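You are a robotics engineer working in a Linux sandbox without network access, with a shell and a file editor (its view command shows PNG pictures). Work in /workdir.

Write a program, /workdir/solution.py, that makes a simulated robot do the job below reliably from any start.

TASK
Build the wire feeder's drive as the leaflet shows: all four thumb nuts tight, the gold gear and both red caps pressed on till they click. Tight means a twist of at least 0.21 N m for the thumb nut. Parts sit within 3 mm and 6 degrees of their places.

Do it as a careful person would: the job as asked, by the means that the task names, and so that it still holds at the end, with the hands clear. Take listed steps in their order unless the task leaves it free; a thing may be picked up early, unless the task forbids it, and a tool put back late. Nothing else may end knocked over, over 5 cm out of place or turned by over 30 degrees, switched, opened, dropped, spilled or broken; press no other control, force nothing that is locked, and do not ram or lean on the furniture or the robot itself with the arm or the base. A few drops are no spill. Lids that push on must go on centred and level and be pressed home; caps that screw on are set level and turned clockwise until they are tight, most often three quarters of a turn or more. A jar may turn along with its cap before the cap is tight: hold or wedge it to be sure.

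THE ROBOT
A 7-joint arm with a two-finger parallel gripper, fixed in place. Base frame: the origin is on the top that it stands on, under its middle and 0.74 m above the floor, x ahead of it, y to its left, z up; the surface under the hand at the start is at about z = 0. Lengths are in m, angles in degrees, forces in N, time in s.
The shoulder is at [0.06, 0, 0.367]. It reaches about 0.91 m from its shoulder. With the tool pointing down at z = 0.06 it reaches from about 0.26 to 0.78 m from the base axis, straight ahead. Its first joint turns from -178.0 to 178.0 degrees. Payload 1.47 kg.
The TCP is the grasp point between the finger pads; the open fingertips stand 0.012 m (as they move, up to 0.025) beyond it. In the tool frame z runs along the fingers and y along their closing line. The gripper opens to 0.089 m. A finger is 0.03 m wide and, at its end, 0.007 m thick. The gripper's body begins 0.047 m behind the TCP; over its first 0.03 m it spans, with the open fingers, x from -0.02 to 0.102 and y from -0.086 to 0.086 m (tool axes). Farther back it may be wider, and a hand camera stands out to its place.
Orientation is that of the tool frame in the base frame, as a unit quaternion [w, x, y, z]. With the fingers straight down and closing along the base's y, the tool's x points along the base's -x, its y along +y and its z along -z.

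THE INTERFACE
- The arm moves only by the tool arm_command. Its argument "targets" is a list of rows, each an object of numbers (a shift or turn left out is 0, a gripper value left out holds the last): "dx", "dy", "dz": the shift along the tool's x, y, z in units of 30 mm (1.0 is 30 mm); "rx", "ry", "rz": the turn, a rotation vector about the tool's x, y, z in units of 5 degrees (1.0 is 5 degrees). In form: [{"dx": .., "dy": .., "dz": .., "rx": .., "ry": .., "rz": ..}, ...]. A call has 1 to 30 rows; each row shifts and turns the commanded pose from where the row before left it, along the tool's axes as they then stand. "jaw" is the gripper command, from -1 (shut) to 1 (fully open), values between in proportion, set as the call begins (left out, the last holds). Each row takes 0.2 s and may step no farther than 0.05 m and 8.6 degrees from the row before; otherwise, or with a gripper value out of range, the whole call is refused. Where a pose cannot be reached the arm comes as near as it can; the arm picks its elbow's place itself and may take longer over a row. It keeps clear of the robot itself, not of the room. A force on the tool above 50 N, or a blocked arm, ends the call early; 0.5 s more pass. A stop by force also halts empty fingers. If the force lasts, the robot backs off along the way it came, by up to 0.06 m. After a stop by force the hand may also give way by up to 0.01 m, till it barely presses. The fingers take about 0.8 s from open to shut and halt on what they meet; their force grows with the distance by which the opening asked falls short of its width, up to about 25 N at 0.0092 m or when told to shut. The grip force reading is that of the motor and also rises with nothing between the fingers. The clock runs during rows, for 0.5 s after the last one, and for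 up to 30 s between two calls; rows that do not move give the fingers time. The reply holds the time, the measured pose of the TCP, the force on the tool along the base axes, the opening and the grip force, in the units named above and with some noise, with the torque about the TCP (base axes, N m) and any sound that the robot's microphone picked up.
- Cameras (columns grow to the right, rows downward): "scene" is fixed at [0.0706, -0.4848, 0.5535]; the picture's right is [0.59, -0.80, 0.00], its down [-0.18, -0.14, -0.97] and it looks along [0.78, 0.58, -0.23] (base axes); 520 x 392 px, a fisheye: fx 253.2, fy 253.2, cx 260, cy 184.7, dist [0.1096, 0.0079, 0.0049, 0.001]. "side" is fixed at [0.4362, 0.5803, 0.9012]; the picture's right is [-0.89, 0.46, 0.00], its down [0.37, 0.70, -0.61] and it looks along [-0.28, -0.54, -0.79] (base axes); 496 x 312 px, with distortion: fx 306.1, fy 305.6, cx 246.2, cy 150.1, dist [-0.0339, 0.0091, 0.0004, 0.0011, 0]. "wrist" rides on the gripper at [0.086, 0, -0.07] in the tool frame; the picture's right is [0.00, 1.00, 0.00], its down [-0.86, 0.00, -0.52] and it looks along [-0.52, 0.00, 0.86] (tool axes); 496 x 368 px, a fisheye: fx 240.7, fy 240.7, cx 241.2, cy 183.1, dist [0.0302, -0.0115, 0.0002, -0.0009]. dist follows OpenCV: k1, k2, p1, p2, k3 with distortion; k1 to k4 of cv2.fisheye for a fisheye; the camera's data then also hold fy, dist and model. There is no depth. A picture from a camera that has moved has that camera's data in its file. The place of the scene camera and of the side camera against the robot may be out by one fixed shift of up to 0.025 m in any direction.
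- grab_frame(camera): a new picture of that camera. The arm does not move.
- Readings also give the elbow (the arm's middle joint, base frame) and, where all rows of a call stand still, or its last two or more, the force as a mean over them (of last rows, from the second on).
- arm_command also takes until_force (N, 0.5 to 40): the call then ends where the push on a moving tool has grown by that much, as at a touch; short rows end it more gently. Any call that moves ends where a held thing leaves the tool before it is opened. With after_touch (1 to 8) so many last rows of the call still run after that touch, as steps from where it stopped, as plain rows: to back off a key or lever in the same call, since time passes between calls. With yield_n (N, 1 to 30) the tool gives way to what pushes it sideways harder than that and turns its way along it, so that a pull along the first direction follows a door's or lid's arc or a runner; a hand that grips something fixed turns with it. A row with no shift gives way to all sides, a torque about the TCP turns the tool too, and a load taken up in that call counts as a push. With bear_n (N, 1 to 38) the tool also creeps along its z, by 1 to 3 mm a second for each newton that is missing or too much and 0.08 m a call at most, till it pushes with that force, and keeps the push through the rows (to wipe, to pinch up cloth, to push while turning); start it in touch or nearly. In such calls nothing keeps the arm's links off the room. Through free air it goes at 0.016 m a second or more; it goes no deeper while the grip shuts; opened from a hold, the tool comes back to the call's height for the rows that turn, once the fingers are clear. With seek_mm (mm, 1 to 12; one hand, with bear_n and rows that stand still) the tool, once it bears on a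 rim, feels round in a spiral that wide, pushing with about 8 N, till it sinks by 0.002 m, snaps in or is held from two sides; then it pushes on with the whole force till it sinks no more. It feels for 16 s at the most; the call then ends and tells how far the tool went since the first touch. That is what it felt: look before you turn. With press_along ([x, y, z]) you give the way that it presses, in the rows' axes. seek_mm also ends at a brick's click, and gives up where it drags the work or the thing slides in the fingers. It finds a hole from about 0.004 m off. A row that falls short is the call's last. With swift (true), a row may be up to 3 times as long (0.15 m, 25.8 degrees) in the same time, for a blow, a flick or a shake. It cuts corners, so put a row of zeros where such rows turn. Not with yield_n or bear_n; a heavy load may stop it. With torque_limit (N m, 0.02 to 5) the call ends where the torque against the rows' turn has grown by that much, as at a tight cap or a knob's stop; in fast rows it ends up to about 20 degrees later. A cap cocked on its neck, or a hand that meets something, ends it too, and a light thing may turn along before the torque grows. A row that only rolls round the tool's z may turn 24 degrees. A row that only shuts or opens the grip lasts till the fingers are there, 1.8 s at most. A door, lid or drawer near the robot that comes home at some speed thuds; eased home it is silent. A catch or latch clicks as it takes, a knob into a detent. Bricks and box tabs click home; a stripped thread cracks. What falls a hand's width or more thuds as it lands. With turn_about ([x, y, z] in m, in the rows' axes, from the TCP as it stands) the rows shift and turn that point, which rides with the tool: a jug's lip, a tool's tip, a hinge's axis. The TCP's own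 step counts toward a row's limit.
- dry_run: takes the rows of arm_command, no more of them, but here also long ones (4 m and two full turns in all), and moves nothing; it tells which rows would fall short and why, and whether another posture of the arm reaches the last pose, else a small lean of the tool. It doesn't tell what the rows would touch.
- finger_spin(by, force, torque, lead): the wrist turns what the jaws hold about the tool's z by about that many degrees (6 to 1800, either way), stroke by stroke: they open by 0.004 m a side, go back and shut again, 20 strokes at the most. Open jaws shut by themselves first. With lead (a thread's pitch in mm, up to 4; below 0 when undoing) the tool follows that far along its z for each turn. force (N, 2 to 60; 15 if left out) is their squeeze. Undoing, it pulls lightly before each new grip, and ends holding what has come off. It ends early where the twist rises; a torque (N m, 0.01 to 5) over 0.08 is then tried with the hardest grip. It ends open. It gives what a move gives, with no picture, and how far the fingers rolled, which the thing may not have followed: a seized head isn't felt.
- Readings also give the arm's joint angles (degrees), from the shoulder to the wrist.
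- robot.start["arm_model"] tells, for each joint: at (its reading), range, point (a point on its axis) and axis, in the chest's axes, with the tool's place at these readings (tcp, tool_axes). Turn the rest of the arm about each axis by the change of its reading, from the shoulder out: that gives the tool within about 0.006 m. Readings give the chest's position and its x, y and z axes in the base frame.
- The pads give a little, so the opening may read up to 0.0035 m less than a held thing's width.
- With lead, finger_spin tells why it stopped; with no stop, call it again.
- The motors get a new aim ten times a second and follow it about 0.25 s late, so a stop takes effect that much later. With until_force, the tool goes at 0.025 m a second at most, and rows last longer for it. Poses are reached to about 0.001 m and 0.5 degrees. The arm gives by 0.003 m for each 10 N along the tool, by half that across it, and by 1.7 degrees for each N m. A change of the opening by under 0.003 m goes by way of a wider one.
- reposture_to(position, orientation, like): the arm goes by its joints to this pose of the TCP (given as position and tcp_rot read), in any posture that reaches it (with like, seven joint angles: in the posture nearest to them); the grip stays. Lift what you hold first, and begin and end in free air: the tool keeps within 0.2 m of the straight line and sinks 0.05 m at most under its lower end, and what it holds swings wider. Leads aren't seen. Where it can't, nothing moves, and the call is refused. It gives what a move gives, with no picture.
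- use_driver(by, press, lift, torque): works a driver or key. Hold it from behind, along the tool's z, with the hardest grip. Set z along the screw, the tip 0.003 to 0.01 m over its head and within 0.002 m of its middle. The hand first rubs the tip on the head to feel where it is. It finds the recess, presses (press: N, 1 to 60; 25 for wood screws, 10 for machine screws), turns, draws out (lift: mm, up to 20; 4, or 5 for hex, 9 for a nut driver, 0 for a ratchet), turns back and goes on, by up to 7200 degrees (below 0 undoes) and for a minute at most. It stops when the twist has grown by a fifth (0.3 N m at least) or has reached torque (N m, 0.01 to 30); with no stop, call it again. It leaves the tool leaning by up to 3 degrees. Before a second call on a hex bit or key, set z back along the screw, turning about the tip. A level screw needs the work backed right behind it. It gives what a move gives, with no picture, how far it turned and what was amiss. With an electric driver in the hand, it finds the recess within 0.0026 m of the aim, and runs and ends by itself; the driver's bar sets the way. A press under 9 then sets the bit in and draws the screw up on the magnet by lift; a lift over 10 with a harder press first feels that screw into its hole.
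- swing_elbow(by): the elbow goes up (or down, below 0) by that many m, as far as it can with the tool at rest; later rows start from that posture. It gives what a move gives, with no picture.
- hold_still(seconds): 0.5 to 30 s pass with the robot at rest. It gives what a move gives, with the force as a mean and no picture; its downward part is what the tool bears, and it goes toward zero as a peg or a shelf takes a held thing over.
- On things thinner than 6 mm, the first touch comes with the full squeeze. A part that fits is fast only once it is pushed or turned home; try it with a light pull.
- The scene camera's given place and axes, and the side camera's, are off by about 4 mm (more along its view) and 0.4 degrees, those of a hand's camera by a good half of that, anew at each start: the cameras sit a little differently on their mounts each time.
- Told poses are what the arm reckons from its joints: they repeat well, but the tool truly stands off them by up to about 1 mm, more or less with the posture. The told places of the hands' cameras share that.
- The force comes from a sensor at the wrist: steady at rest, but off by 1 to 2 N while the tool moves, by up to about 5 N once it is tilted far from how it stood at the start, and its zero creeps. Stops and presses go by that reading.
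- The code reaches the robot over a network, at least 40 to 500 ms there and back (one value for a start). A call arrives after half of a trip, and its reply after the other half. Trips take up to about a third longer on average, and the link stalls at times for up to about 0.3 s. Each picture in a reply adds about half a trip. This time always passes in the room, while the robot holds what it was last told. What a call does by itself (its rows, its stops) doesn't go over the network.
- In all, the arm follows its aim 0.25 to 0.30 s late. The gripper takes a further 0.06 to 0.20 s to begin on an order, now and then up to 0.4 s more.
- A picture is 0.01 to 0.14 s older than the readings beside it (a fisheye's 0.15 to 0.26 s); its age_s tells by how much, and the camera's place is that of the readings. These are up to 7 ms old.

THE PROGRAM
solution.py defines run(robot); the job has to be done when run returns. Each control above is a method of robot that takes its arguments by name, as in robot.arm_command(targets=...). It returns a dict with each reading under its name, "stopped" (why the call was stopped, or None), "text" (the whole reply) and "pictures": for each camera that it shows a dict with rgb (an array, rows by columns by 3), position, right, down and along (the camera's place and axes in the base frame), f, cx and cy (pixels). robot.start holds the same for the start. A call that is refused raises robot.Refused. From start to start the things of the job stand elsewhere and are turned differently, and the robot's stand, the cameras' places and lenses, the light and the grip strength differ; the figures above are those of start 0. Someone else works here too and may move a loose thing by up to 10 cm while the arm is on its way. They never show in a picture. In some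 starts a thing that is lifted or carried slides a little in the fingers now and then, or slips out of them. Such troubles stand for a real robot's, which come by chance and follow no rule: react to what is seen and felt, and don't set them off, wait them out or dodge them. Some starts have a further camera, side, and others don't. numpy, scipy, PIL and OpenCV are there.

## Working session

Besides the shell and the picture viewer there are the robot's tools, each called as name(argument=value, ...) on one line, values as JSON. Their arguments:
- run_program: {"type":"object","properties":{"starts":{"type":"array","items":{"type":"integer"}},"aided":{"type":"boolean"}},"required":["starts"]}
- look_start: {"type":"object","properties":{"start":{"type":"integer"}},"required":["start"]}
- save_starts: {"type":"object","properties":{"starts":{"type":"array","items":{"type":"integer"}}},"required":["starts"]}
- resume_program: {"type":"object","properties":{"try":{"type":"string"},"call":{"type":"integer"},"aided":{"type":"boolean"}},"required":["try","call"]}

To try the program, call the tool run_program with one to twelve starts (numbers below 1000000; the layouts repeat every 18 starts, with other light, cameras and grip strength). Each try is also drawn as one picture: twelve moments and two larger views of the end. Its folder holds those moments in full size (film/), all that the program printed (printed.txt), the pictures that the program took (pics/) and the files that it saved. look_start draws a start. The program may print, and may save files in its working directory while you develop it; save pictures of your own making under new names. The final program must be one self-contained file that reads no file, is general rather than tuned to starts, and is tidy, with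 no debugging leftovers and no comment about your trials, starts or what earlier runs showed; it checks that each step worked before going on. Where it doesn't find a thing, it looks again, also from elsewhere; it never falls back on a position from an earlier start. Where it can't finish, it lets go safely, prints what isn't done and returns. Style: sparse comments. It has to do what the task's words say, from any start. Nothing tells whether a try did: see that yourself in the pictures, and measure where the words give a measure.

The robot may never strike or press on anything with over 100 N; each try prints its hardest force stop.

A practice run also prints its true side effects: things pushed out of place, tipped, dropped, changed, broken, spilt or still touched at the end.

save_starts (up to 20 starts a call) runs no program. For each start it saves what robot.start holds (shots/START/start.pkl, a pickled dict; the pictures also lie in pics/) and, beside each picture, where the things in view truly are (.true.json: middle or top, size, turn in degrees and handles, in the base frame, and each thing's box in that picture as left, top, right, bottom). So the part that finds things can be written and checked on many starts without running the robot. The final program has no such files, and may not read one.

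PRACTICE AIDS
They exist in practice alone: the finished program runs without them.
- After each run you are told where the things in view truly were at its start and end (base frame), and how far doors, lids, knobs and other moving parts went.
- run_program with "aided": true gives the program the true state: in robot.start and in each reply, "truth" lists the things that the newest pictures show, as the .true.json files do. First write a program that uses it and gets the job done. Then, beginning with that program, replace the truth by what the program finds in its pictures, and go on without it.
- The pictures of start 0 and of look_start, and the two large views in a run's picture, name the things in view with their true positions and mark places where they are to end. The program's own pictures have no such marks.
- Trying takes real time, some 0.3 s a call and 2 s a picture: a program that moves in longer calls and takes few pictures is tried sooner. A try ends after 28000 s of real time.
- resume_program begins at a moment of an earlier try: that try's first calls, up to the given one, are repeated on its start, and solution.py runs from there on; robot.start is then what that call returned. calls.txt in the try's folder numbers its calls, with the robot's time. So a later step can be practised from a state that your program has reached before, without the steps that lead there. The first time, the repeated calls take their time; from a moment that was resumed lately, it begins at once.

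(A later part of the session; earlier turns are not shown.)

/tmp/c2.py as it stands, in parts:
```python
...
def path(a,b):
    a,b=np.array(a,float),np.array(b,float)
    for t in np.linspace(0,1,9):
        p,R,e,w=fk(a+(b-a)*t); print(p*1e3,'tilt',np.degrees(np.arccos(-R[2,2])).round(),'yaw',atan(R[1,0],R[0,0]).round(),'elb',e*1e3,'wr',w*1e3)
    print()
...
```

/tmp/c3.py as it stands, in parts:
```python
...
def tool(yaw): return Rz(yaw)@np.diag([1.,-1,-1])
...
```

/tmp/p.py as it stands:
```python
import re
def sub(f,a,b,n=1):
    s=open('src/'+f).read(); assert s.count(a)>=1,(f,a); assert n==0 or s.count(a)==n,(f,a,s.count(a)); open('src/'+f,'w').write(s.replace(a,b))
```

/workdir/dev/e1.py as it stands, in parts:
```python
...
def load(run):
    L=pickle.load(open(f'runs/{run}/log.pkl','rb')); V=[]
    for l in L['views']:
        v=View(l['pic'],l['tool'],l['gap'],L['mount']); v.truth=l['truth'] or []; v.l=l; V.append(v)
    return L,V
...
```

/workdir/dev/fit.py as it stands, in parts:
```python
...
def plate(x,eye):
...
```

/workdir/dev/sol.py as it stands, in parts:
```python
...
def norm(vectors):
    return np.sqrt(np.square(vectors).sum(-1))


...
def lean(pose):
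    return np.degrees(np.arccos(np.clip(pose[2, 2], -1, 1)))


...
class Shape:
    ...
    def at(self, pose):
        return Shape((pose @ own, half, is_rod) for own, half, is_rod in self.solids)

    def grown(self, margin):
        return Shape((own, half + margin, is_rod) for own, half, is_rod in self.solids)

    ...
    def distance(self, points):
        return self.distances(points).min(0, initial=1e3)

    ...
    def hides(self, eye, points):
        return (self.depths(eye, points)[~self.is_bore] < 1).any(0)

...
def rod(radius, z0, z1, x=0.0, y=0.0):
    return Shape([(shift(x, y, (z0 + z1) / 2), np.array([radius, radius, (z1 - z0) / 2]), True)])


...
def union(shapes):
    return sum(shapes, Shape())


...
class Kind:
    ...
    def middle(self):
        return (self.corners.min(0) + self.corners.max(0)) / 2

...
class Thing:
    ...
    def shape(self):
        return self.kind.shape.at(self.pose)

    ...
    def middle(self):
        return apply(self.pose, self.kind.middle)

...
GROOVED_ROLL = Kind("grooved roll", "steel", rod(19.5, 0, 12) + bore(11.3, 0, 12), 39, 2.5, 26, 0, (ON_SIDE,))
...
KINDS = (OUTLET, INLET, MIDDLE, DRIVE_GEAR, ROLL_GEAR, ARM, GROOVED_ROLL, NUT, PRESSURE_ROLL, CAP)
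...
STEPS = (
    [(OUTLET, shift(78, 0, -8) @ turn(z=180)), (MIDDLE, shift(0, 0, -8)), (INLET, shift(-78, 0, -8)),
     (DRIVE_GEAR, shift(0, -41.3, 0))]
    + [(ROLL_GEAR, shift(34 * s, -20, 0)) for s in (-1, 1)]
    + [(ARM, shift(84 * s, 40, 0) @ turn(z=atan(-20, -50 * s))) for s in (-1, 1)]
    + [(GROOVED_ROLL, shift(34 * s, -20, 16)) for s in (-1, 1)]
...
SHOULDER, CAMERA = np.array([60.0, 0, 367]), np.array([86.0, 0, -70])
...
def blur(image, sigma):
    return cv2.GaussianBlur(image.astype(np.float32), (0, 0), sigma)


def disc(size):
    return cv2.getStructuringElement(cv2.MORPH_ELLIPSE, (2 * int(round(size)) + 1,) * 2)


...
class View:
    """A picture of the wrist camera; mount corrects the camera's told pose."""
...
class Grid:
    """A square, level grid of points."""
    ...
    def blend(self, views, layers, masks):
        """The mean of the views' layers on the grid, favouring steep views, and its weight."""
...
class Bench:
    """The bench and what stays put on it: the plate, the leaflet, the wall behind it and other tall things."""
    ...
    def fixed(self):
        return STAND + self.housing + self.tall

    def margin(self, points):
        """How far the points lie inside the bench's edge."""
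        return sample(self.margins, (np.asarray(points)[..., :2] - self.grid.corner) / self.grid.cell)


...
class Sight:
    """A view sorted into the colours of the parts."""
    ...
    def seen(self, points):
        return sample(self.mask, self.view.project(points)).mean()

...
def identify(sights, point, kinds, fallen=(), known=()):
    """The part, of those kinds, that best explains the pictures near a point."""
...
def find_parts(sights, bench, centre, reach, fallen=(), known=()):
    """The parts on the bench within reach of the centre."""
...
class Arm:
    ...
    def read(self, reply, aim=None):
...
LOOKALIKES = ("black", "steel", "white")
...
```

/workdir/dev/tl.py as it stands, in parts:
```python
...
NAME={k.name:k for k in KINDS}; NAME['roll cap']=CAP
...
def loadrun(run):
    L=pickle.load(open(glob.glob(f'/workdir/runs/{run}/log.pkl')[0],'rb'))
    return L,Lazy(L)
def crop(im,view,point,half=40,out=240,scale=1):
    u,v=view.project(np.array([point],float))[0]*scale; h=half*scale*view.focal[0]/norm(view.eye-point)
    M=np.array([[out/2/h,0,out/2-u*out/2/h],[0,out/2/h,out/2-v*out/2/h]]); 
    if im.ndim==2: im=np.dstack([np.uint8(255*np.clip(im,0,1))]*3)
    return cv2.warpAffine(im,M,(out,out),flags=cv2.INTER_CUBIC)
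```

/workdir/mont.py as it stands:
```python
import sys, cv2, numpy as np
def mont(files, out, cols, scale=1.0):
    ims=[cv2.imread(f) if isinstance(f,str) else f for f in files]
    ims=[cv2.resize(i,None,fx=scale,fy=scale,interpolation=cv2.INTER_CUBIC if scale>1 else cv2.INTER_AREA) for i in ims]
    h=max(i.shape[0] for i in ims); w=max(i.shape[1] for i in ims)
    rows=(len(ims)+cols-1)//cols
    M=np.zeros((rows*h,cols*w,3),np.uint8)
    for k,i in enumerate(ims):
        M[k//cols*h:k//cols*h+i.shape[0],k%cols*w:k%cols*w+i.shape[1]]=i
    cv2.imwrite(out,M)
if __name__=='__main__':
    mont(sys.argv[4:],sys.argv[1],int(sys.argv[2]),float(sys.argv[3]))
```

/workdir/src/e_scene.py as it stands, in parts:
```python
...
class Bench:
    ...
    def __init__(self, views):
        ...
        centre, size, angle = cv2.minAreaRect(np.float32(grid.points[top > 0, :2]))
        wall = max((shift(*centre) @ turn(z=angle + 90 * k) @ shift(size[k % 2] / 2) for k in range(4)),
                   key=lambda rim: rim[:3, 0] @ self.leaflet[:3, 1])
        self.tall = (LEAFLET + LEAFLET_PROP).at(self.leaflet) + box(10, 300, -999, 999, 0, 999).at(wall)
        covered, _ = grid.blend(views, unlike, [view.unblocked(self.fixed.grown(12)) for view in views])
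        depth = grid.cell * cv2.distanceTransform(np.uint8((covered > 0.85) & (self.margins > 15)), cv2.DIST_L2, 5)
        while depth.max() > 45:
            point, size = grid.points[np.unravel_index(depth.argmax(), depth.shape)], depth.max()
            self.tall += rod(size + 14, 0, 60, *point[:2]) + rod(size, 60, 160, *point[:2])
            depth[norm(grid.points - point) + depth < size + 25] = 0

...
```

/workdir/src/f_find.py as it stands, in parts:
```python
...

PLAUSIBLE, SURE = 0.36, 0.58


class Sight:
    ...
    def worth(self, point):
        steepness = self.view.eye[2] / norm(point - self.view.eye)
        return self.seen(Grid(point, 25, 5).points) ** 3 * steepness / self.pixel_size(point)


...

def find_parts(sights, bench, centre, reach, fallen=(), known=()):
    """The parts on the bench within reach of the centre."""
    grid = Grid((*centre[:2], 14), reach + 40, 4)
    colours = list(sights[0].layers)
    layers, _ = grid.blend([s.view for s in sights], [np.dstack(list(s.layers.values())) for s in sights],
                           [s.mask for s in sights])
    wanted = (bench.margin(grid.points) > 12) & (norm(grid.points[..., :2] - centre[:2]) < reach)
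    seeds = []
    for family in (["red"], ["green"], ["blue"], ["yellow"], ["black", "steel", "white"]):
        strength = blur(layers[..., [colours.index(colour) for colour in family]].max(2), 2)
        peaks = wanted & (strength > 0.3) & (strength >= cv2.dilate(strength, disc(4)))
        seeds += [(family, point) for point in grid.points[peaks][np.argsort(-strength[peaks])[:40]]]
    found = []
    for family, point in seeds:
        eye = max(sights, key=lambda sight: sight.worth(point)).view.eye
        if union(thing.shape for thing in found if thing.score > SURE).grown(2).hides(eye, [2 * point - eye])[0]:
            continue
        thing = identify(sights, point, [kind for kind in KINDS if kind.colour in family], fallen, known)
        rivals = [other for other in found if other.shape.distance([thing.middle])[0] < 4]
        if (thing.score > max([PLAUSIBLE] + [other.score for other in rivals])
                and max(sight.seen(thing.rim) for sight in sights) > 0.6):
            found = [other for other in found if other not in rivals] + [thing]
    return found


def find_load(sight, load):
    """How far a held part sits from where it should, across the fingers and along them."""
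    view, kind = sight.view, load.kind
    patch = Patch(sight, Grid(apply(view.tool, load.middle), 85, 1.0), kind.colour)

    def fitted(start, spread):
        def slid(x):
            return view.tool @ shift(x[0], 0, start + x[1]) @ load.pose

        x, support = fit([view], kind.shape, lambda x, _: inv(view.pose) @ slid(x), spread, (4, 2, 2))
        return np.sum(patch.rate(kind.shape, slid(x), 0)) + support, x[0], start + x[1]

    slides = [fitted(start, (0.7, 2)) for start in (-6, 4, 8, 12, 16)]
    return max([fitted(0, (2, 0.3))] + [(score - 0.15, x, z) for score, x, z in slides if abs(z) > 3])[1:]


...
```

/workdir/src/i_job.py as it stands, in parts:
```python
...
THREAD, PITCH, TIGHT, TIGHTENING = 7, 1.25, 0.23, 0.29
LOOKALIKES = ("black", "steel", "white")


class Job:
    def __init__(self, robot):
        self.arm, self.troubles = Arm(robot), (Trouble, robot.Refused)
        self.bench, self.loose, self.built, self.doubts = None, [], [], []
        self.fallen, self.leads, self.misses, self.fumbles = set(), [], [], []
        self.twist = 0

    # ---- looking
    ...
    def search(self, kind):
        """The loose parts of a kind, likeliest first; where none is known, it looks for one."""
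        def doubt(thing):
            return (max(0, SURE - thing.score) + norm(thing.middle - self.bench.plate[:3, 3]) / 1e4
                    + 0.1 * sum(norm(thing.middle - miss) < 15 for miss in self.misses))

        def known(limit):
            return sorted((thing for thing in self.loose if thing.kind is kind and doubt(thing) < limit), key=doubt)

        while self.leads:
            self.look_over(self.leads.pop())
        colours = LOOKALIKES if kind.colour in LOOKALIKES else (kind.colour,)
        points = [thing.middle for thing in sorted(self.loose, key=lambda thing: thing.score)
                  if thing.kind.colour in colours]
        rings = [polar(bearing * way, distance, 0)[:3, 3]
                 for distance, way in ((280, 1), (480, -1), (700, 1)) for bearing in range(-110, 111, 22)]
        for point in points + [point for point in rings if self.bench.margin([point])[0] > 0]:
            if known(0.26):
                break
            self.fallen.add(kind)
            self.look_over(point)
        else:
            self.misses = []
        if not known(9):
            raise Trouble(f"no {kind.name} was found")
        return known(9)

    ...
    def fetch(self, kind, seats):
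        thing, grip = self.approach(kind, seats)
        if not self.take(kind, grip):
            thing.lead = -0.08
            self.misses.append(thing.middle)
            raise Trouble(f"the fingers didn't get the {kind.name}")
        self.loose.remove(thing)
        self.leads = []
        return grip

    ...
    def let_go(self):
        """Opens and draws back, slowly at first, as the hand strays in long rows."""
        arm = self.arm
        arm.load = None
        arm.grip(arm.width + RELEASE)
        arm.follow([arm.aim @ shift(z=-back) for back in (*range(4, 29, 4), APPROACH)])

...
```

View /tmp/a.png

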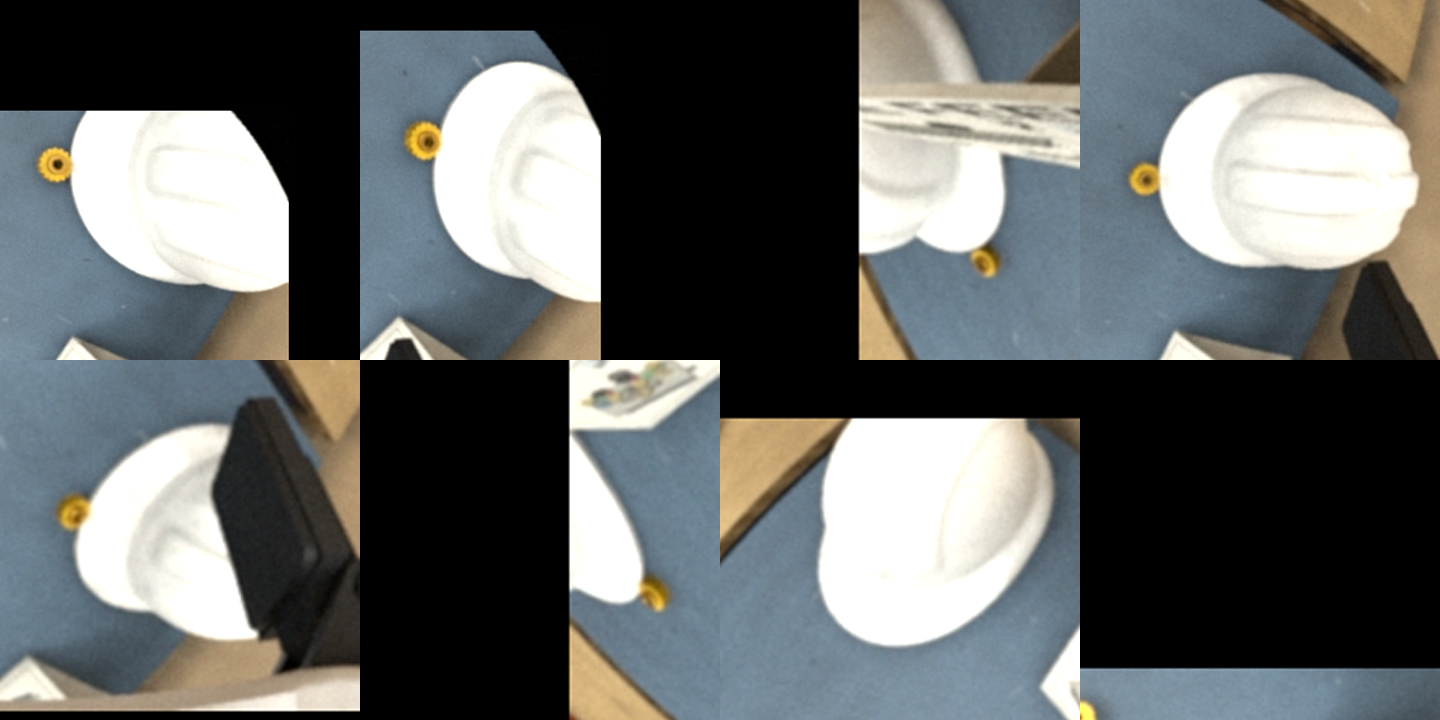

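```bash
cd /workdir; python3 - <<'E'
exec(open('/tmp/p.py').read())
sub('e_scene.py','rod(size + 14, 0, 60, *point[:2]) + rod(size, 60, 160, *point[:2])','rod(size, 0, 60, *point[:2]) + rod(size - 6, 60, 160, *point[:2])')
sub('e_scene.py','< size + 25]','< size + 14]')
E
./build.sh; grep -n "slipped" runs/033_start160/out.txt | head; n=$(grep -n "grooved roll slipped" runs/033_start160/out.txt | tail -1| cut -d: -f1); sed -n "$n,$((n+130))p" runs/033_start160/out.txt | grep -v "REFUSED\| rep \|red cap\|thumb nut" | sed 's/F \[.*//' | cut -c1-150 | head -80;  python3 dev/hist.py 033_start160 "grooved roll" | tail -4
```

```text
271: 368.5 TROUBLE the pressure arm slipped out of the fingers
354: 463.7 TROUBLE the grooved roll slipped out of the fingers
 463.7 TROUBLE the grooved roll slipped out of the fingers
 463.7 ===== step 8 grooved roll 0.1s [([-6.0, 251.0, 88.0, 111.0], -1.8)]
 465.3 #244 arm 4 rz19 {'jaw': 1.0} [ 349.1 -174.2  190.9] 
 466.5 #246 pic 38
 466.5 found 0.2s 
         pressure roll [ 288.6 -207.4    6. ] yaw 0 lean 0 sc 0.60+0.07
 466.5 grip 0.0s grooved roll [340.6 221.9   6. ] yaw 0 lean 0 sc 0.75+0.05 ([38.0, 358.0, 26.0, 92.0, 0.0, -0.0], -1.8, '')
 471.3 #247 arm 16 rz-111 {'jaw': 0.15} [340.9 222.1  75.9] 
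 472.5 #249 pic 39
 472.5 found 0.2s 
         grooved roll [340.  222.2   6. ] yaw 0 lean 0 sc 0.72+0.10
 472.5 grip 0.0s grooved roll [340.  222.2   6. ] yaw 0 lean 0 sc 0.72+0.10 ([38.0, 357.0, 26.0, 92.0, 0.0, -0.0], -1.8, '')
 474.2 #250 arm 1 rz-0 {'jaw': 0.15} [340.  222.   76.2] 
 477.0 #251 arm 5 rz-0 {'until_force': 5} [340.3 222.2  26.2] 
 478.8 #252 arm 1 rz0 {'jaw': -1.0} [340.3 222.2  26.4] 
 481.8 #253 arm 11 rz25  [309.2 -27.5 127.8] 
 483.0 #255 pic 40
 483.0 load [-0.3  4.8]
 483.0 TROUBLE the grooved roll slid in the fingers
 487.1 #256 arm 15 rz89  [420.4 100.2  56.9] 
 489.4 #257 arm 4 rz0 {'until_force': 4} [419.9 100.3  30.4] 
 490.5 #258 arm 1 rz0 {'jaw': 0.01} [420.9 100.3  30.2] 
 492.9 #259 arm 8 rz0  [420.2 100.2  81. ] 
 492.9 ===== step 8 grooved roll 0.2s [([-6.0, 251.0, 88.0, -69.0], -1.4)]
 494.9 #260 arm 5 rz1 {'jaw': 1.0} [370.2 112.5 254.7] 
 502.8 #265 arm 4 rz10  [430.4 102.3 190. ] 
 504.1 #267 pic 41
 504.1 found 0.3s 
         grooved roll [419.7 101.    6. ] yaw 0 lean 0 sc 0.77+0.08
 504.1 grip 0.0s grooved roll [419.7 101.    6. ] yaw 0 lean 0 sc 0.77+0.08 ([16.0, 374.0, 26.0, -46.0, -0.0, 0.0], -1.4, '')
 506.6 #268 arm 4 rz-4 {'jaw': 0.15} [418.9 102.   75.7] 
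 507.7 #270 pic 42
 507.7 found 0.2s 
         grooved roll [420.1 100.8   6. ] yaw 0 lean 0 sc 0.79+0.10
 507.7 grip 0.0s grooved roll [420.1 100.8   6. ] yaw 0 lean 0 sc 0.79+0.10 ([16.0, 374.0, 26.0, -46.0, -0.0, 0.0], -1.4, '')
 509.5 #271 arm 1 rz0 {'jaw': 0.15} [421.4 100.6  77.1] 
 512.3 #272 arm 6 rz-0 {'until_force': 5} [420.9 100.7  26.3] 
 514.1 #273 arm 1 rz0 {'jaw': -1.0} [420.7 100.6  26.5] 
 516.6 #274 arm 8 rz15  [341.7   0.3 204.7] 
 525.2 #280 arm 5 rz6  [309.6 -28.  128.8] 
 526.4 #282 pic 43
 526.4 load [-1.  0.]
 526.4 goal [310.  -28.4  88.8] plate shift [0.04, 0.24, 0.3]
 529.5 #283 arm 6 rz-0 {'until_force': 5} [309.5 -28.   88.9] 
 529.5 touch at 0.1
 529.5 seated [-0.5  0.4  0.1]
 531.2 #284 arm 1 rz0 {'jaw': 0.01} [309.4 -28.3  89.2] 
 533.6 #285 arm 8 rz0  [309.9 -27.5 138.6] 
 533.6 ===== step 9 grooved roll 0.3s [([-20.0, 215.0, 88.0, 5.0], -1.6)]
 536.1 #286 arm 7 rz-17 {'jaw': 1.0} [ 208.1 -240.2  189.8] 
 537.3 #288 pic 44
 537.3 found 0.4s 
 539.9 #289 arm 4 rz-16 {'jaw': 1.0} [ 296.1 -214.2  189.9] 
 541.1 #291 pic 45
 541.1 found 0.6s 
         pressure roll [ 288.3 -207.1    6. ] yaw -0 lean 0 sc 0.52+0.08
 544.1 #292 arm 5 rz-22 {'jaw': 1.0} [ 370.3 -113.   255. ] 
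 551.8 #296 arm 8 rz-19  [586.   -6.5 189.8] 
 553.0 #298 pic 46
 553.0 found 0.2s 
         pressure roll [576.2  -7.9   6. ] yaw -0 lean 0 sc 0.68+0.08
 559.5 #299 arm 23 rz109 {'jaw': 1.0} [ -38.1 -274.3  190.4] 
 560.7 #301 pic 47
 560.7 found 0.1s 
 563.0 #302 arm 4 rz-22 {'jaw': 1.0} [  70.  -289.9  190. ] 
 564.2 #304 pic 48
 564.2 found 0.1s 
 566.3 #305 arm 3 rz-22 {'jaw': 1.0} [ 178.1 -264.5  190.2] 
 567.5 #307 pic 49
 567.5 found 0.4s 
         pressure roll [ 287.7 -206.9    6. ] yaw 0 lean 0 sc 0.64+0.07
 569.9 #308 arm 3 rz-22 {'jaw': 1.0} [ 269.  -201.4  189.8] 
 571.1 #310 pic 50
 571.1 found 0.5s 
         pressure roll [ 288. -207.    6.] yaw -0 lean 0 sc 0.54+0.09 
         grooved roll [ 322.6 -232.     6. ] yaw 0 lean 0 sc 0.79+0.09
 571.1 grip 0.0s grooved roll [ 322.6 -232.     6. ] yaw 0 lean 0 sc 0.79+0.09 ([-41.0, 350.0, 26.0, 1.0, -0.0, -0.0], -1.5, '')
 573.9 #311 arm 5 rz-4 {'jaw': 0.15} [ 322.7 -232.7   76.1] 
 575.0 #313 pic 51
 575.0 found 0.1s 
40 call 255 built 8 [([-34.0, -20.0, 58.0], 0), ([103.0, 134.0, -40.0], 0)]
41 call 267 built 8 [([-201.0, -33.0, -40.0], 0), ([103.0, 134.0, -40.0], 0)]
43 call 282 built 8 [([-34.0, -20.0, 62.0], 0), ([103.0, 134.0, -40.0], 0)]
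44 call 288 built 9 [([-34.0, -20.0, 22.0], 0), ([103.0, 134.0, -40.0], 0)]
```

```bash
cd /workdir; cat > /tmp/a.py <<'E'
exec(open('/workdir/dev/tl.py').read())
L,V=loadrun('033_start160')
B=Bench(V[:9]); B.plate=L['plate']
p=np.array([322,-233,8.]); print(B.margin([p]),B.tall.distance([p]),B.tint)
ims=[];i2=[];i3=[]
for i in (38,44,45,49,50,51):
    v=V[i]; s=Sight(v,B.tint,B.fixed.grown(2)); print(i,v.eye,s.seen(Grid(p,14,4).points))
    im=np.ascontiguousarray(v.rgb[...,::-1]); im[s.mask==0]//=2
    ims.append(crop(im,v,p,80,250)); i2.append(crop(s.layers['steel'],v,p,80,250)); i3.append(crop(s.unlike,v,p,80,250))
    t=identify([s],p+(0,0,6),[k for k in KINDS if k.colour in LOOKALIKES],{GROOVED_ROLL}); print(t.kind.name,t.middle,t.score)
cv2.imwrite('/tmp/a.png',np.vstack([np.hstack(ims),np.hstack(i2),np.hstack(i3)]))
E
OPENBLAS_NUM_THREADS=1 python3 -u /tmp/a.py
```

```text
[325.91] [119.66] [-0.3   0.04  4.88]
38 [ 430.6  -145.37  263.63] 1.0
grooved roll [ 322.68 -232.05    6.  ] 0.7851354644598965
44 [ 253.52 -312.67  261.83] 1.0
grooved roll [ 322.05 -232.5     6.  ] 0.7991821441253713
45 [ 359.8  -271.    263.63] 1.0
grooved roll [ 322.28 -232.16    6.  ] 0.7795822346532022
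49 [ 213.27 -342.43  262.73] 1.0
grooved roll [ 321.93 -232.51    6.  ] 0.7607772594786054
50 [ 331.01 -261.01  262.43] 1.0
grooved roll [ 322.55 -232.      6.  ] 0.7899168221063193
51 [ 388.23 -287.79  150.03] 1.0
grooved roll [ 322.67 -232.36    6.  ] 0.677963648621105
```

View /tmp/a.png

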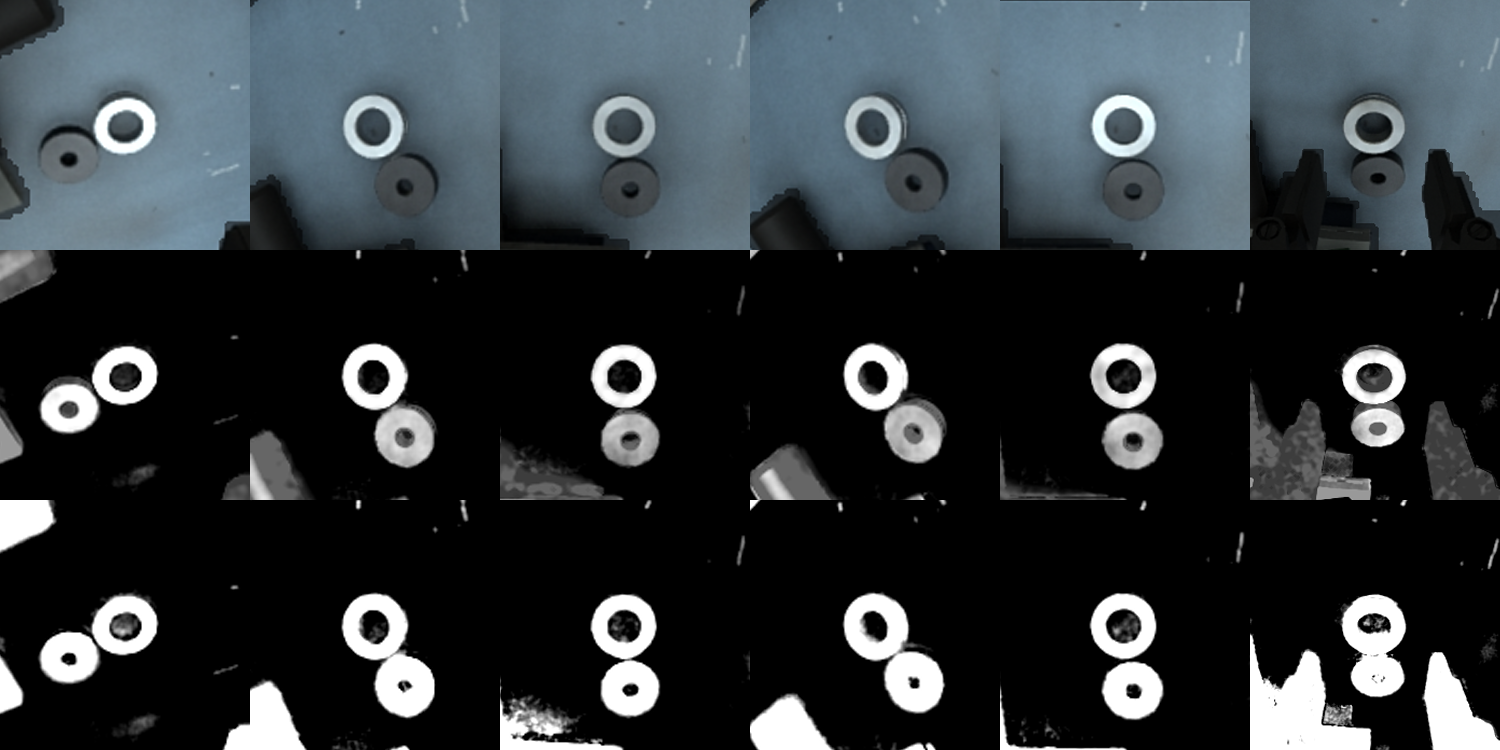

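```bash
cd /workdir; cat > dev/mkreg.py <<'E'
exec(open('/workdir/dev/tl.py').read())
import os
R=[]
for run in sorted(glob.glob('runs/03[13]_*')):
    run=os.path.basename(run); L,V=loadrun(run); B=Bench(V[:9]); B.plate=L['plate']; B.grid.points=None; B.margins=B.margins.astype(np.float32)
    ls=[(i,l) for i,l in enumerate(L['views']) if i>=12 and not l['load']][:42][:-1]
    R.append((run,B,L['mount'],L['views'][:9],ls))
pickle.dump(R,open('dev/reg.pkl','wb'))
E
cat > dev/reg.py <<'E'
exec(open('/workdir/dev/tl.py').read())
from multiprocessing import Pool
R=pickle.load(open('dev/reg.pkl','rb'))
def judge(tag,F,T,sights,centre,reach):
    msg=[]
    for t in T:
        c=1000*np.array(t['centre']); k=NAME[t['name']]
        if c[2]>35 or norm(c[:2]-centre[:2])>reach-25: continue
        if max(s.seen(Grid(c,25,5).points) for s in sights)<0.95: continue
        f=min(F,key=lambda f:norm(f.middle-c),default=None)
        if f is None or norm(f.middle-c)>20: msg.append(('MISS',tag,k.name,c.round()))
        elif f.kind.name!=k.name: msg.append(('KIND',tag,k.name,f.kind.name,round(f.score,2)))
        elif norm(f.middle-c)>5 or (t.get('tilt',0)<5)!=(lean(f.pose)<5) and t.get('tilt',0)<175: msg.append(('POSE',tag,k.name,round(norm(f.middle-c)),round(f.score,2),round(f.lead,2)))
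        else: msg.append(('ok',))
    for f in F:
        if min(norm(f.middle-1000*np.array(t['centre'])) for t in T)>20: msg.append(('EXTRA',tag,f.kind.name,f.middle.round(),round(f.score,2)))
    return msg
def one(j):
    run,B,m,sv,ls=R[j]; out=[]; t0=time.process_time()
    S=[Sight(View(l['pic'],l['tool'],l['gap'],m),B.tint,B.fixed.grown(2)) for l in sv]
    T={(t['name'],round(t['centre'][0],2),round(t['centre'][1],2)):t for l in sv for t in l['truth']}.values()
    t0=time.process_time(); F=find_parts(S,B,SHOULDER,900); ts=time.process_time()-t0
    out+=judge(run[-3:]+'/S',F,list(T),S,SHOULDER,900); tl=0
    for i,l in ls:
        v=View(l['pic'],l['tool'],l['gap'],m); s=Sight(v,B.tint,(B.fixed+union(k.shape.at(B.plate@p) for k,p in STEPS[:l['built']])).grown(2))
        c=v.tool[:3,3]; fallen={NAME[t['name']] for t in l['truth'] if t.get('tilt',0)>5}|{STEPS[min(17,l['built'])][0]}
        t0=time.process_time(); F=find_parts([s],B,c,190,fallen); tl+=time.process_time()-t0
        if l['truth']: out+=judge(run[-3:]+'/%d'%i,F,l['truth'],[s],c,190)
    return out,ts,tl/len(ls)
with Pool(2) as P: O=P.map(one,range(len(R)),1)
M=[m for o in O for m in o[0]]
from collections import Counter
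print(Counter((m[0],m[1][-1]=='S') if len(m)>1 else m[0] for m in M),'survey %.1f s look %.2f s'%(np.mean([o[1] for o in O]),np.mean([o[2] for o in O])))
open('/tmp/reg.txt','w').write('\n'.join(' '.join(map(str,m)) for m in sorted((m for m in M if m[0]!='ok'),key=lambda m:m[0]))+'\n')
E
export OPENBLAS_NUM_THREADS=1; python3 dev/mkreg.py; time python3 dev/reg.py; cp /tmp/reg.txt /tmp/reg0.txt; grep -v EXTRA /tmp/reg.txt | head -50; grep EXTRA /tmp/reg.txt | awk '$NF>0.45' | head -20
```

```text
Counter({'ok': 1417, ('EXTRA', False): 199, ('EXTRA', True): 52, ('MISS', False): 12, ('POSE', False): 1}) survey 2.7 s look 0.30 s
MISS 160/38 grooved roll [ 322. -233.    6.]
MISS 160/44 grooved roll [ 322. -233.    6.]
MISS 160/45 grooved roll [ 322. -233.    6.]
MISS 160/49 grooved roll [ 322. -233.    6.]
MISS 160/51 grooved roll [ 322. -233.    6.]
MISS 160/52 grooved roll [ 322. -233.    6.]
MISS 160/53 grooved roll [ 322. -233.    6.]
MISS 160/54 grooved roll [ 322. -233.    6.]
MISS 160/60 grooved roll [ 322. -233.    6.]
MISS 160/61 grooved roll [ 322. -233.    6.]
MISS 160/62 grooved roll [ 322. -233.    6.]
MISS 160/63 grooved roll [ 322. -233.    6.]
POSE 139/23 roll gear 1 0.73 0.08
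EXTRA 117/S thumb nut [ 207. -387.    8.] 0.76
EXTRA 117/S thumb nut [ -66. -450.    8.] 0.74
EXTRA 117/23 thumb nut [ -66. -450.    8.] 0.81
EXTRA 117/23 thumb nut [ 207. -388.    8.] 0.75
EXTRA 117/25 thumb nut [ 207. -387.    8.] 0.66
EXTRA 117/33 thumb nut [ 207. -388.    8.] 0.82
EXTRA 117/39 thumb nut [ -66. -450.    8.] 0.83
EXTRA 126/S thumb nut [ 417. -402.    8.] 0.77
EXTRA 126/S thumb nut [ 395. -298.    8.] 0.77
EXTRA 126/12 thumb nut [ 395. -298.    8.] 0.8
EXTRA 126/14 thumb nut [ 396. -299.    8.] 0.77
EXTRA 126/15 thumb nut [ 396. -298.    8.] 0.75
EXTRA 126/16 thumb nut [ 396. -299.    8.] 0.73
EXTRA 126/17 thumb nut [ 395. -298.    8.] 0.8
EXTRA 126/18 thumb nut [ 396. -298.    8.] 0.72
EXTRA 126/20 thumb nut [ 396. -299.    8.] 0.83
EXTRA 126/21 thumb nut [ 395. -299.    8.] 0.82
EXTRA 126/30 thumb nut [ 396. -299.    8.] 0.77
EXTRA 126/43 thumb nut [ 417. -403.    8.] 0.82
EXTRA 126/43 thumb nut [ 395. -299.    8.] 0.81
real	3m35.399s
user	6m44.073s
sys	0m17.613s
```

```bash
cd /workdir; python3 - <<'E'
exec(open('/tmp/p.py').read())
sub('f_find.py','''        strength = blur(layers[..., [colours.index(colour) for colour in family]].max(2), 2)
        peaks = wanted & (strength > 0.3) & (strength >= cv2.dilate(strength, disc(4)))
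        seeds += [(family, point) for point in grid.points[peaks][np.argsort(-strength[peaks])[:40]]]
''','''        layer = layers[..., [colours.index(colour) for colour in family]].max(2)
        strength = blur(layer, 2)
        peaks = strength >= cv2.dilate(strength, disc(4))
        chosen = wanted & (strength > 0.3) & (peaks | (layer > 0.8))
        points = grid.points[chosen][np.argsort(-(strength + peaks)[chosen])]
        for _ in range(40):
            if len(points):
                seeds.append((family, points[0]))
                points = points[norm(points - points[0]) > 20]
''')
sub('f_find.py','if thing.score > SURE).grown(2).hides','if thing.score > SURE).grown(3).hides')
E
./build.sh; export OPENBLAS_NUM_THREADS=1;time python3 dev/reg.py; grep -v EXTRA /tmp/reg.txt | head -30; echo; grep EXTRA /tmp/reg0.txt | grep -v "thumb nut.* 0.[678]" | head -30; echo;  grep EXTRA /tmp/reg.txt | grep -v "thumb nut.* 0.[678]" | head -30
```

```text
Counter({'ok': 1429, ('EXTRA', False): 225, ('EXTRA', True): 54, ('POSE', False): 1}) survey 4.9 s look 0.48 s
POSE 139/23 roll gear 1 0.73 0.08

EXTRA 127/S pressure roll [112. -74.   6.] 0.38
EXTRA 128/S pressure roll [110. -84.   6.] 0.39
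EXTRA 128/S roll gear [ 444. -288.   14.] 0.42
EXTRA 129/27 roll gear [ 331. -271.   16.] 0.38
EXTRA 132/S roll gear [ 473. -233.   14.] 0.38
EXTRA 132/S pressure roll [109. -77.   6.] 0.38
EXTRA 132/13 pressure roll [ 92. -90.   6.] 0.37
EXTRA 136/S pressure roll [108. -68.   6.] 0.37
EXTRA 139/12 pressure roll [109. -81.   6.] 0.37
EXTRA 139/13 pressure roll [124. -78.   6.] 0.37
EXTRA 140/S pressure roll [115. -72.   6.] 0.39
EXTRA 145/S pressure roll [105. -74.   6.] 0.37
EXTRA 145/26 pressure roll [123.  72.   6.] 0.36
EXTRA 147/26 roll gear [ 332. -276.   16.] 0.39
EXTRA 147/52 pressure roll [100. -90.   6.] 0.37
EXTRA 148/26 thumb nut [ 477. -120.    8.] 0.57
EXTRA 155/24 roll gear [534. -79.  16.] 0.39
EXTRA 160/S pressure roll [105. -72.   6.] 0.37
EXTRA 160/31 pressure roll [117. -62.   6.] 0.36
EXTRA 160/53 pressure roll [109. -75.   6.] 0.38
EXTRA 161/S middle guide [684. 514.  20.] 0.36

EXTRA 127/S pressure roll [112. -74.   6.] 0.38
EXTRA 127/26 pressure roll [120.  67.   6.] 0.36
EXTRA 128/S pressure roll [110. -84.   6.] 0.39
EXTRA 128/S roll gear [ 444. -288.   14.] 0.42
EXTRA 129/27 roll gear [ 330. -271.   20.] 0.39
EXTRA 132/S roll gear [ 473. -233.   14.] 0.38
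EXTRA 132/S pressure roll [109. -77.   6.] 0.38
EXTRA 132/13 pressure roll [ 94. -91.   6.] 0.38
EXTRA 132/16 pressure arm [711. 424.  19.] 0.39
EXTRA 132/37 thumb nut [367. -91.   8.] 0.57
EXTRA 136/S pressure roll [108. -68.   6.] 0.37
EXTRA 136/S middle guide [913. -84.  20.] 0.42
EXTRA 136/39 pressure roll [192. 102.   6.] 0.42
EXTRA 136/46 middle guide [ 71. 125.  20.] 0.39
EXTRA 139/12 pressure roll [109. -81.   6.] 0.37
EXTRA 139/13 pressure roll [118. -78.   6.] 0.38
EXTRA 140/S pressure roll [115. -72.   6.] 0.39
EXTRA 140/48 pressure roll [121. -57.   6.] 0.37
EXTRA 145/S pressure roll [105. -74.   6.] 0.37
EXTRA 145/26 pressure roll [123.  73.   6.] 0.36
EXTRA 145/34 pressure roll [616. -85.   6.] 0.42
EXTRA 147/26 roll gear [ 330. -274.   16.] 0.43
EXTRA 147/39 thumb nut [ 243. -192.    8.] 0.41
EXTRA 147/52 pressure roll [100. -90.   6.] 0.37
EXTRA 148/26 thumb nut [ 477. -120.    8.] 0.57
EXTRA 149/S roll gear [537. 194.  14.] 0.37
EXTRA 151/15 pressure arm [407. 105.  19.] 0.38
EXTRA 155/24 roll gear [534. -79.  16.] 0.39
EXTRA 160/S pressure roll [105. -72.   6.] 0.37
EXTRA 160/29 pressure roll [121. -62.   6.] 0.39
real	5m15.065s
user	9m40.655s
sys	0m21.831s
```

```bash
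cd /workdir; python3 - <<'E'
exec(open('/tmp/p.py').read())
s=open('src/f_find.py').read()
a=s.index('def find_parts'); b=s.index('def find_load')
s=s[:a]+'''def seeds(grid, layer, wanted):
    """Points from which to look for parts, each with the score to beat: the peaks, then the rest of each blob."""
    strength = blur(layer, 2)
    peaks = strength >= cv2.dilate(strength, disc(4))
    ranks = (strength + peaks) * (wanted & (strength > 0.3) & (peaks | (layer > 0.8)))
    while ranks.any():
        best = np.unravel_index(ranks.argmax(), ranks.shape)
        yield grid.points[best], PLAUSIBLE if peaks[best] else LIKELY
        cv2.circle(ranks, (int(best[1]), int(best[0])), int(20 / grid.cell), 0, -1)


def find_parts(sights, bench, centre, reach, fallen=(), known=()):
    """The parts on the bench within reach of the centre."""
    grid = Grid((*centre[:2], 14), reach + 40, 4)
    stacks = [np.dstack([np.maximum.reduce([sight.layers[colour] for colour in family]) for family in FAMILIES])
              for sight in sights]
    layers, _ = grid.blend([sight.view for sight in sights], stacks, [sight.mask for sight in sights])
    wanted = (bench.margin(grid.points) > 12) & (norm(grid.points[..., :2] - centre[:2]) < reach)
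    found = []
    for family, layer in zip(FAMILIES, np.moveaxis(layers, 2, 0).copy()):
        for point, least in islice(seeds(grid, layer, wanted), 40):
            eye = max(sights, key=lambda sight: sight.worth(point)).view.eye
            if union(thing.shape for thing in found if thing.score > SURE).grown(3).hides(eye, [2 * point - eye])[0]:
                continue
            thing = identify(sights, point, [kind for kind in KINDS if kind.colour in family], fallen, known)
            rivals = [other for other in found if other.shape.distance([thing.middle])[0] < 4]
            if (thing.score > max([least] + [other.score for other in rivals])
                    and max(sight.seen(thing.rim) for sight in sights) > 0.6):
                found = [other for other in found if other not in rivals] + [thing]
    return found


'''+s[b:]
s=s.replace('PLAUSIBLE, SURE = 0.36, 0.58\n','PLAUSIBLE, LIKELY, SURE = 0.36, 0.47, 0.58\nGREYS = ("black", "steel", "white")\nFAMILIES = (("red",), ("green",), ("blue",), ("yellow",), GREYS)\n')
open('src/f_find.py','w').write(s)
sub('i_job.py','LOOKALIKES = ("black", "steel", "white")\n','')
sub('i_job.py','LOOKALIKES','GREYS',2)
E
./build.sh; export OPENBLAS_NUM_THREADS=1;time python3 dev/reg.py; grep -v EXTRA /tmp/reg.txt | head -30;  grep EXTRA /tmp/reg.txt | grep -v "thumb nut.* 0.[678]" | awk '$NF>0.4' | head -30; grep -n "let_go" dev/mock.py
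```

```text
Counter({'ok': 1429, ('EXTRA', False): 215, ('EXTRA', True): 52, ('POSE', False): 1}) survey 4.9 s look 0.46 s
POSE 139/23 roll gear 1 0.73 0.08
EXTRA 128/S roll gear [ 444. -288.   14.] 0.42
EXTRA 132/37 thumb nut [367. -91.   8.] 0.57
EXTRA 148/26 thumb nut [ 477. -120.    8.] 0.57
50:    lg=job.let_go
51:    def let_go(d):
55:    job.let_go=let_go
real	5m8.292s
user	9m21.687s
sys	0m21.796s
```

```bash
cd /workdir; sed -n 45,60p dev/mock.py; python3 - <<'E'
exec(open('/tmp/p.py').read())
sub('i_job.py','        self.twist = 0\n','        self.twist, self.vain_searches = 0, 0\n')
sub('i_job.py','''        for point in points + [point for point in rings if self.bench.margin([point])[0] > 0]:
''','''        for point in points + [point for point in rings if self.vain_searches < 3 and self.bench.margin([point])[0]]:
''')
sub('i_job.py','''        else:
            self.misses = []
''','''        else:
            self.misses, self.vain_searches = [], self.vain_searches + 1
''')
sub('i_job.py','''        self.loose.remove(thing)
        self.leads = []
''','''        self.loose.remove(thing)
        self.leads, self.vain_searches = [], 0
''')
s=open('dev/mock.py').read().replace('def let_go(d):','def let_go():').replace('lg(d)','lg()'); open('dev/mock.py','w').write(s)
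E
./build.sh; tail -12 dev/mock.py
```

```text
    arm.go=go2
    def line_up(seat):
        goal=seat@inv(arm.load.pose); arm.go(shift(z=arm.load.kind.travel+HOVER)@goal,then=[goal]); 
        if 0: log.append(f'{arm.load.kind.name} {unpolar(goal)[:4]} {arm.joints} room {room([goal],arm.width+7,job.standing):.1f} yaw {heading(inv(b.plate)@goal):.0f} t={r.t:.0f}')
        return goal
    lg=job.let_go
    def let_go(d):
        if arm.pose[2,3]<70 and job.leads:
            P=arm.pose@arm.load.pose; k=arm.load.kind; job.loose.append(Thing(k,shift(*apply(P,k.middle)[:2])@k.resting(turn(*rotvec(P))),1,.1))
        lg(d)
    job.let_go=let_go
    job.line_up=line_up; job.insert=job.snap=lambda g:arm.move(g) or True; S=[]
    def screw(g): arm.move(g); S.append(arm.roll_room(1)-arm.roll_room(-1)); arm.roll(arm.roll_room(1),0); arm.roll(-90,0); return True
    job.screw=screw; sol.print=lambda *a:log.append('   '+' '.join(a)); t0=time.process_time()
    try:
        for kind,place in STEPS:
    job.let_go=let_go
    job.line_up=line_up; job.insert=job.snap=lambda g:arm.move(g) or True; S=[]
    def screw(g): arm.move(g); S.append(arm.roll_room(1)-arm.roll_room(-1)); arm.roll(arm.roll_room(1),0); arm.roll(-90,0); return True
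    job.screw=screw; sol.print=lambda *a:log.append('   '+' '.join(a)); t0=time.process_time()
    try:
        for kind,place in STEPS:
            if not any(t.kind is kind for t in job.loose): log.append('   (none known) '+kind.name); job.built.append(Thing(kind,b.plate@place)); continue
            if not job.persist(lambda _:job.install(Thing(kind,b.plate@place)),3): log.append('   FAILED '+kind.name); job.built.append(Thing(kind,b.plate@place)); arm.load=None
    except Exception: log.append(traceback.format_exc()[-100:])
    return '\n'.join([f'layout {n} sim {r.t:.0f} cpu {time.process_time()-t0:.0f} repostures {r.rep} strokes {S}']+list(dict.fromkeys(log)))
with Pool(2) as p:
    for o in p.imap(one,[int(a) for a in sys.argv[1:]] or range(18)): print(o,flush=True)
```

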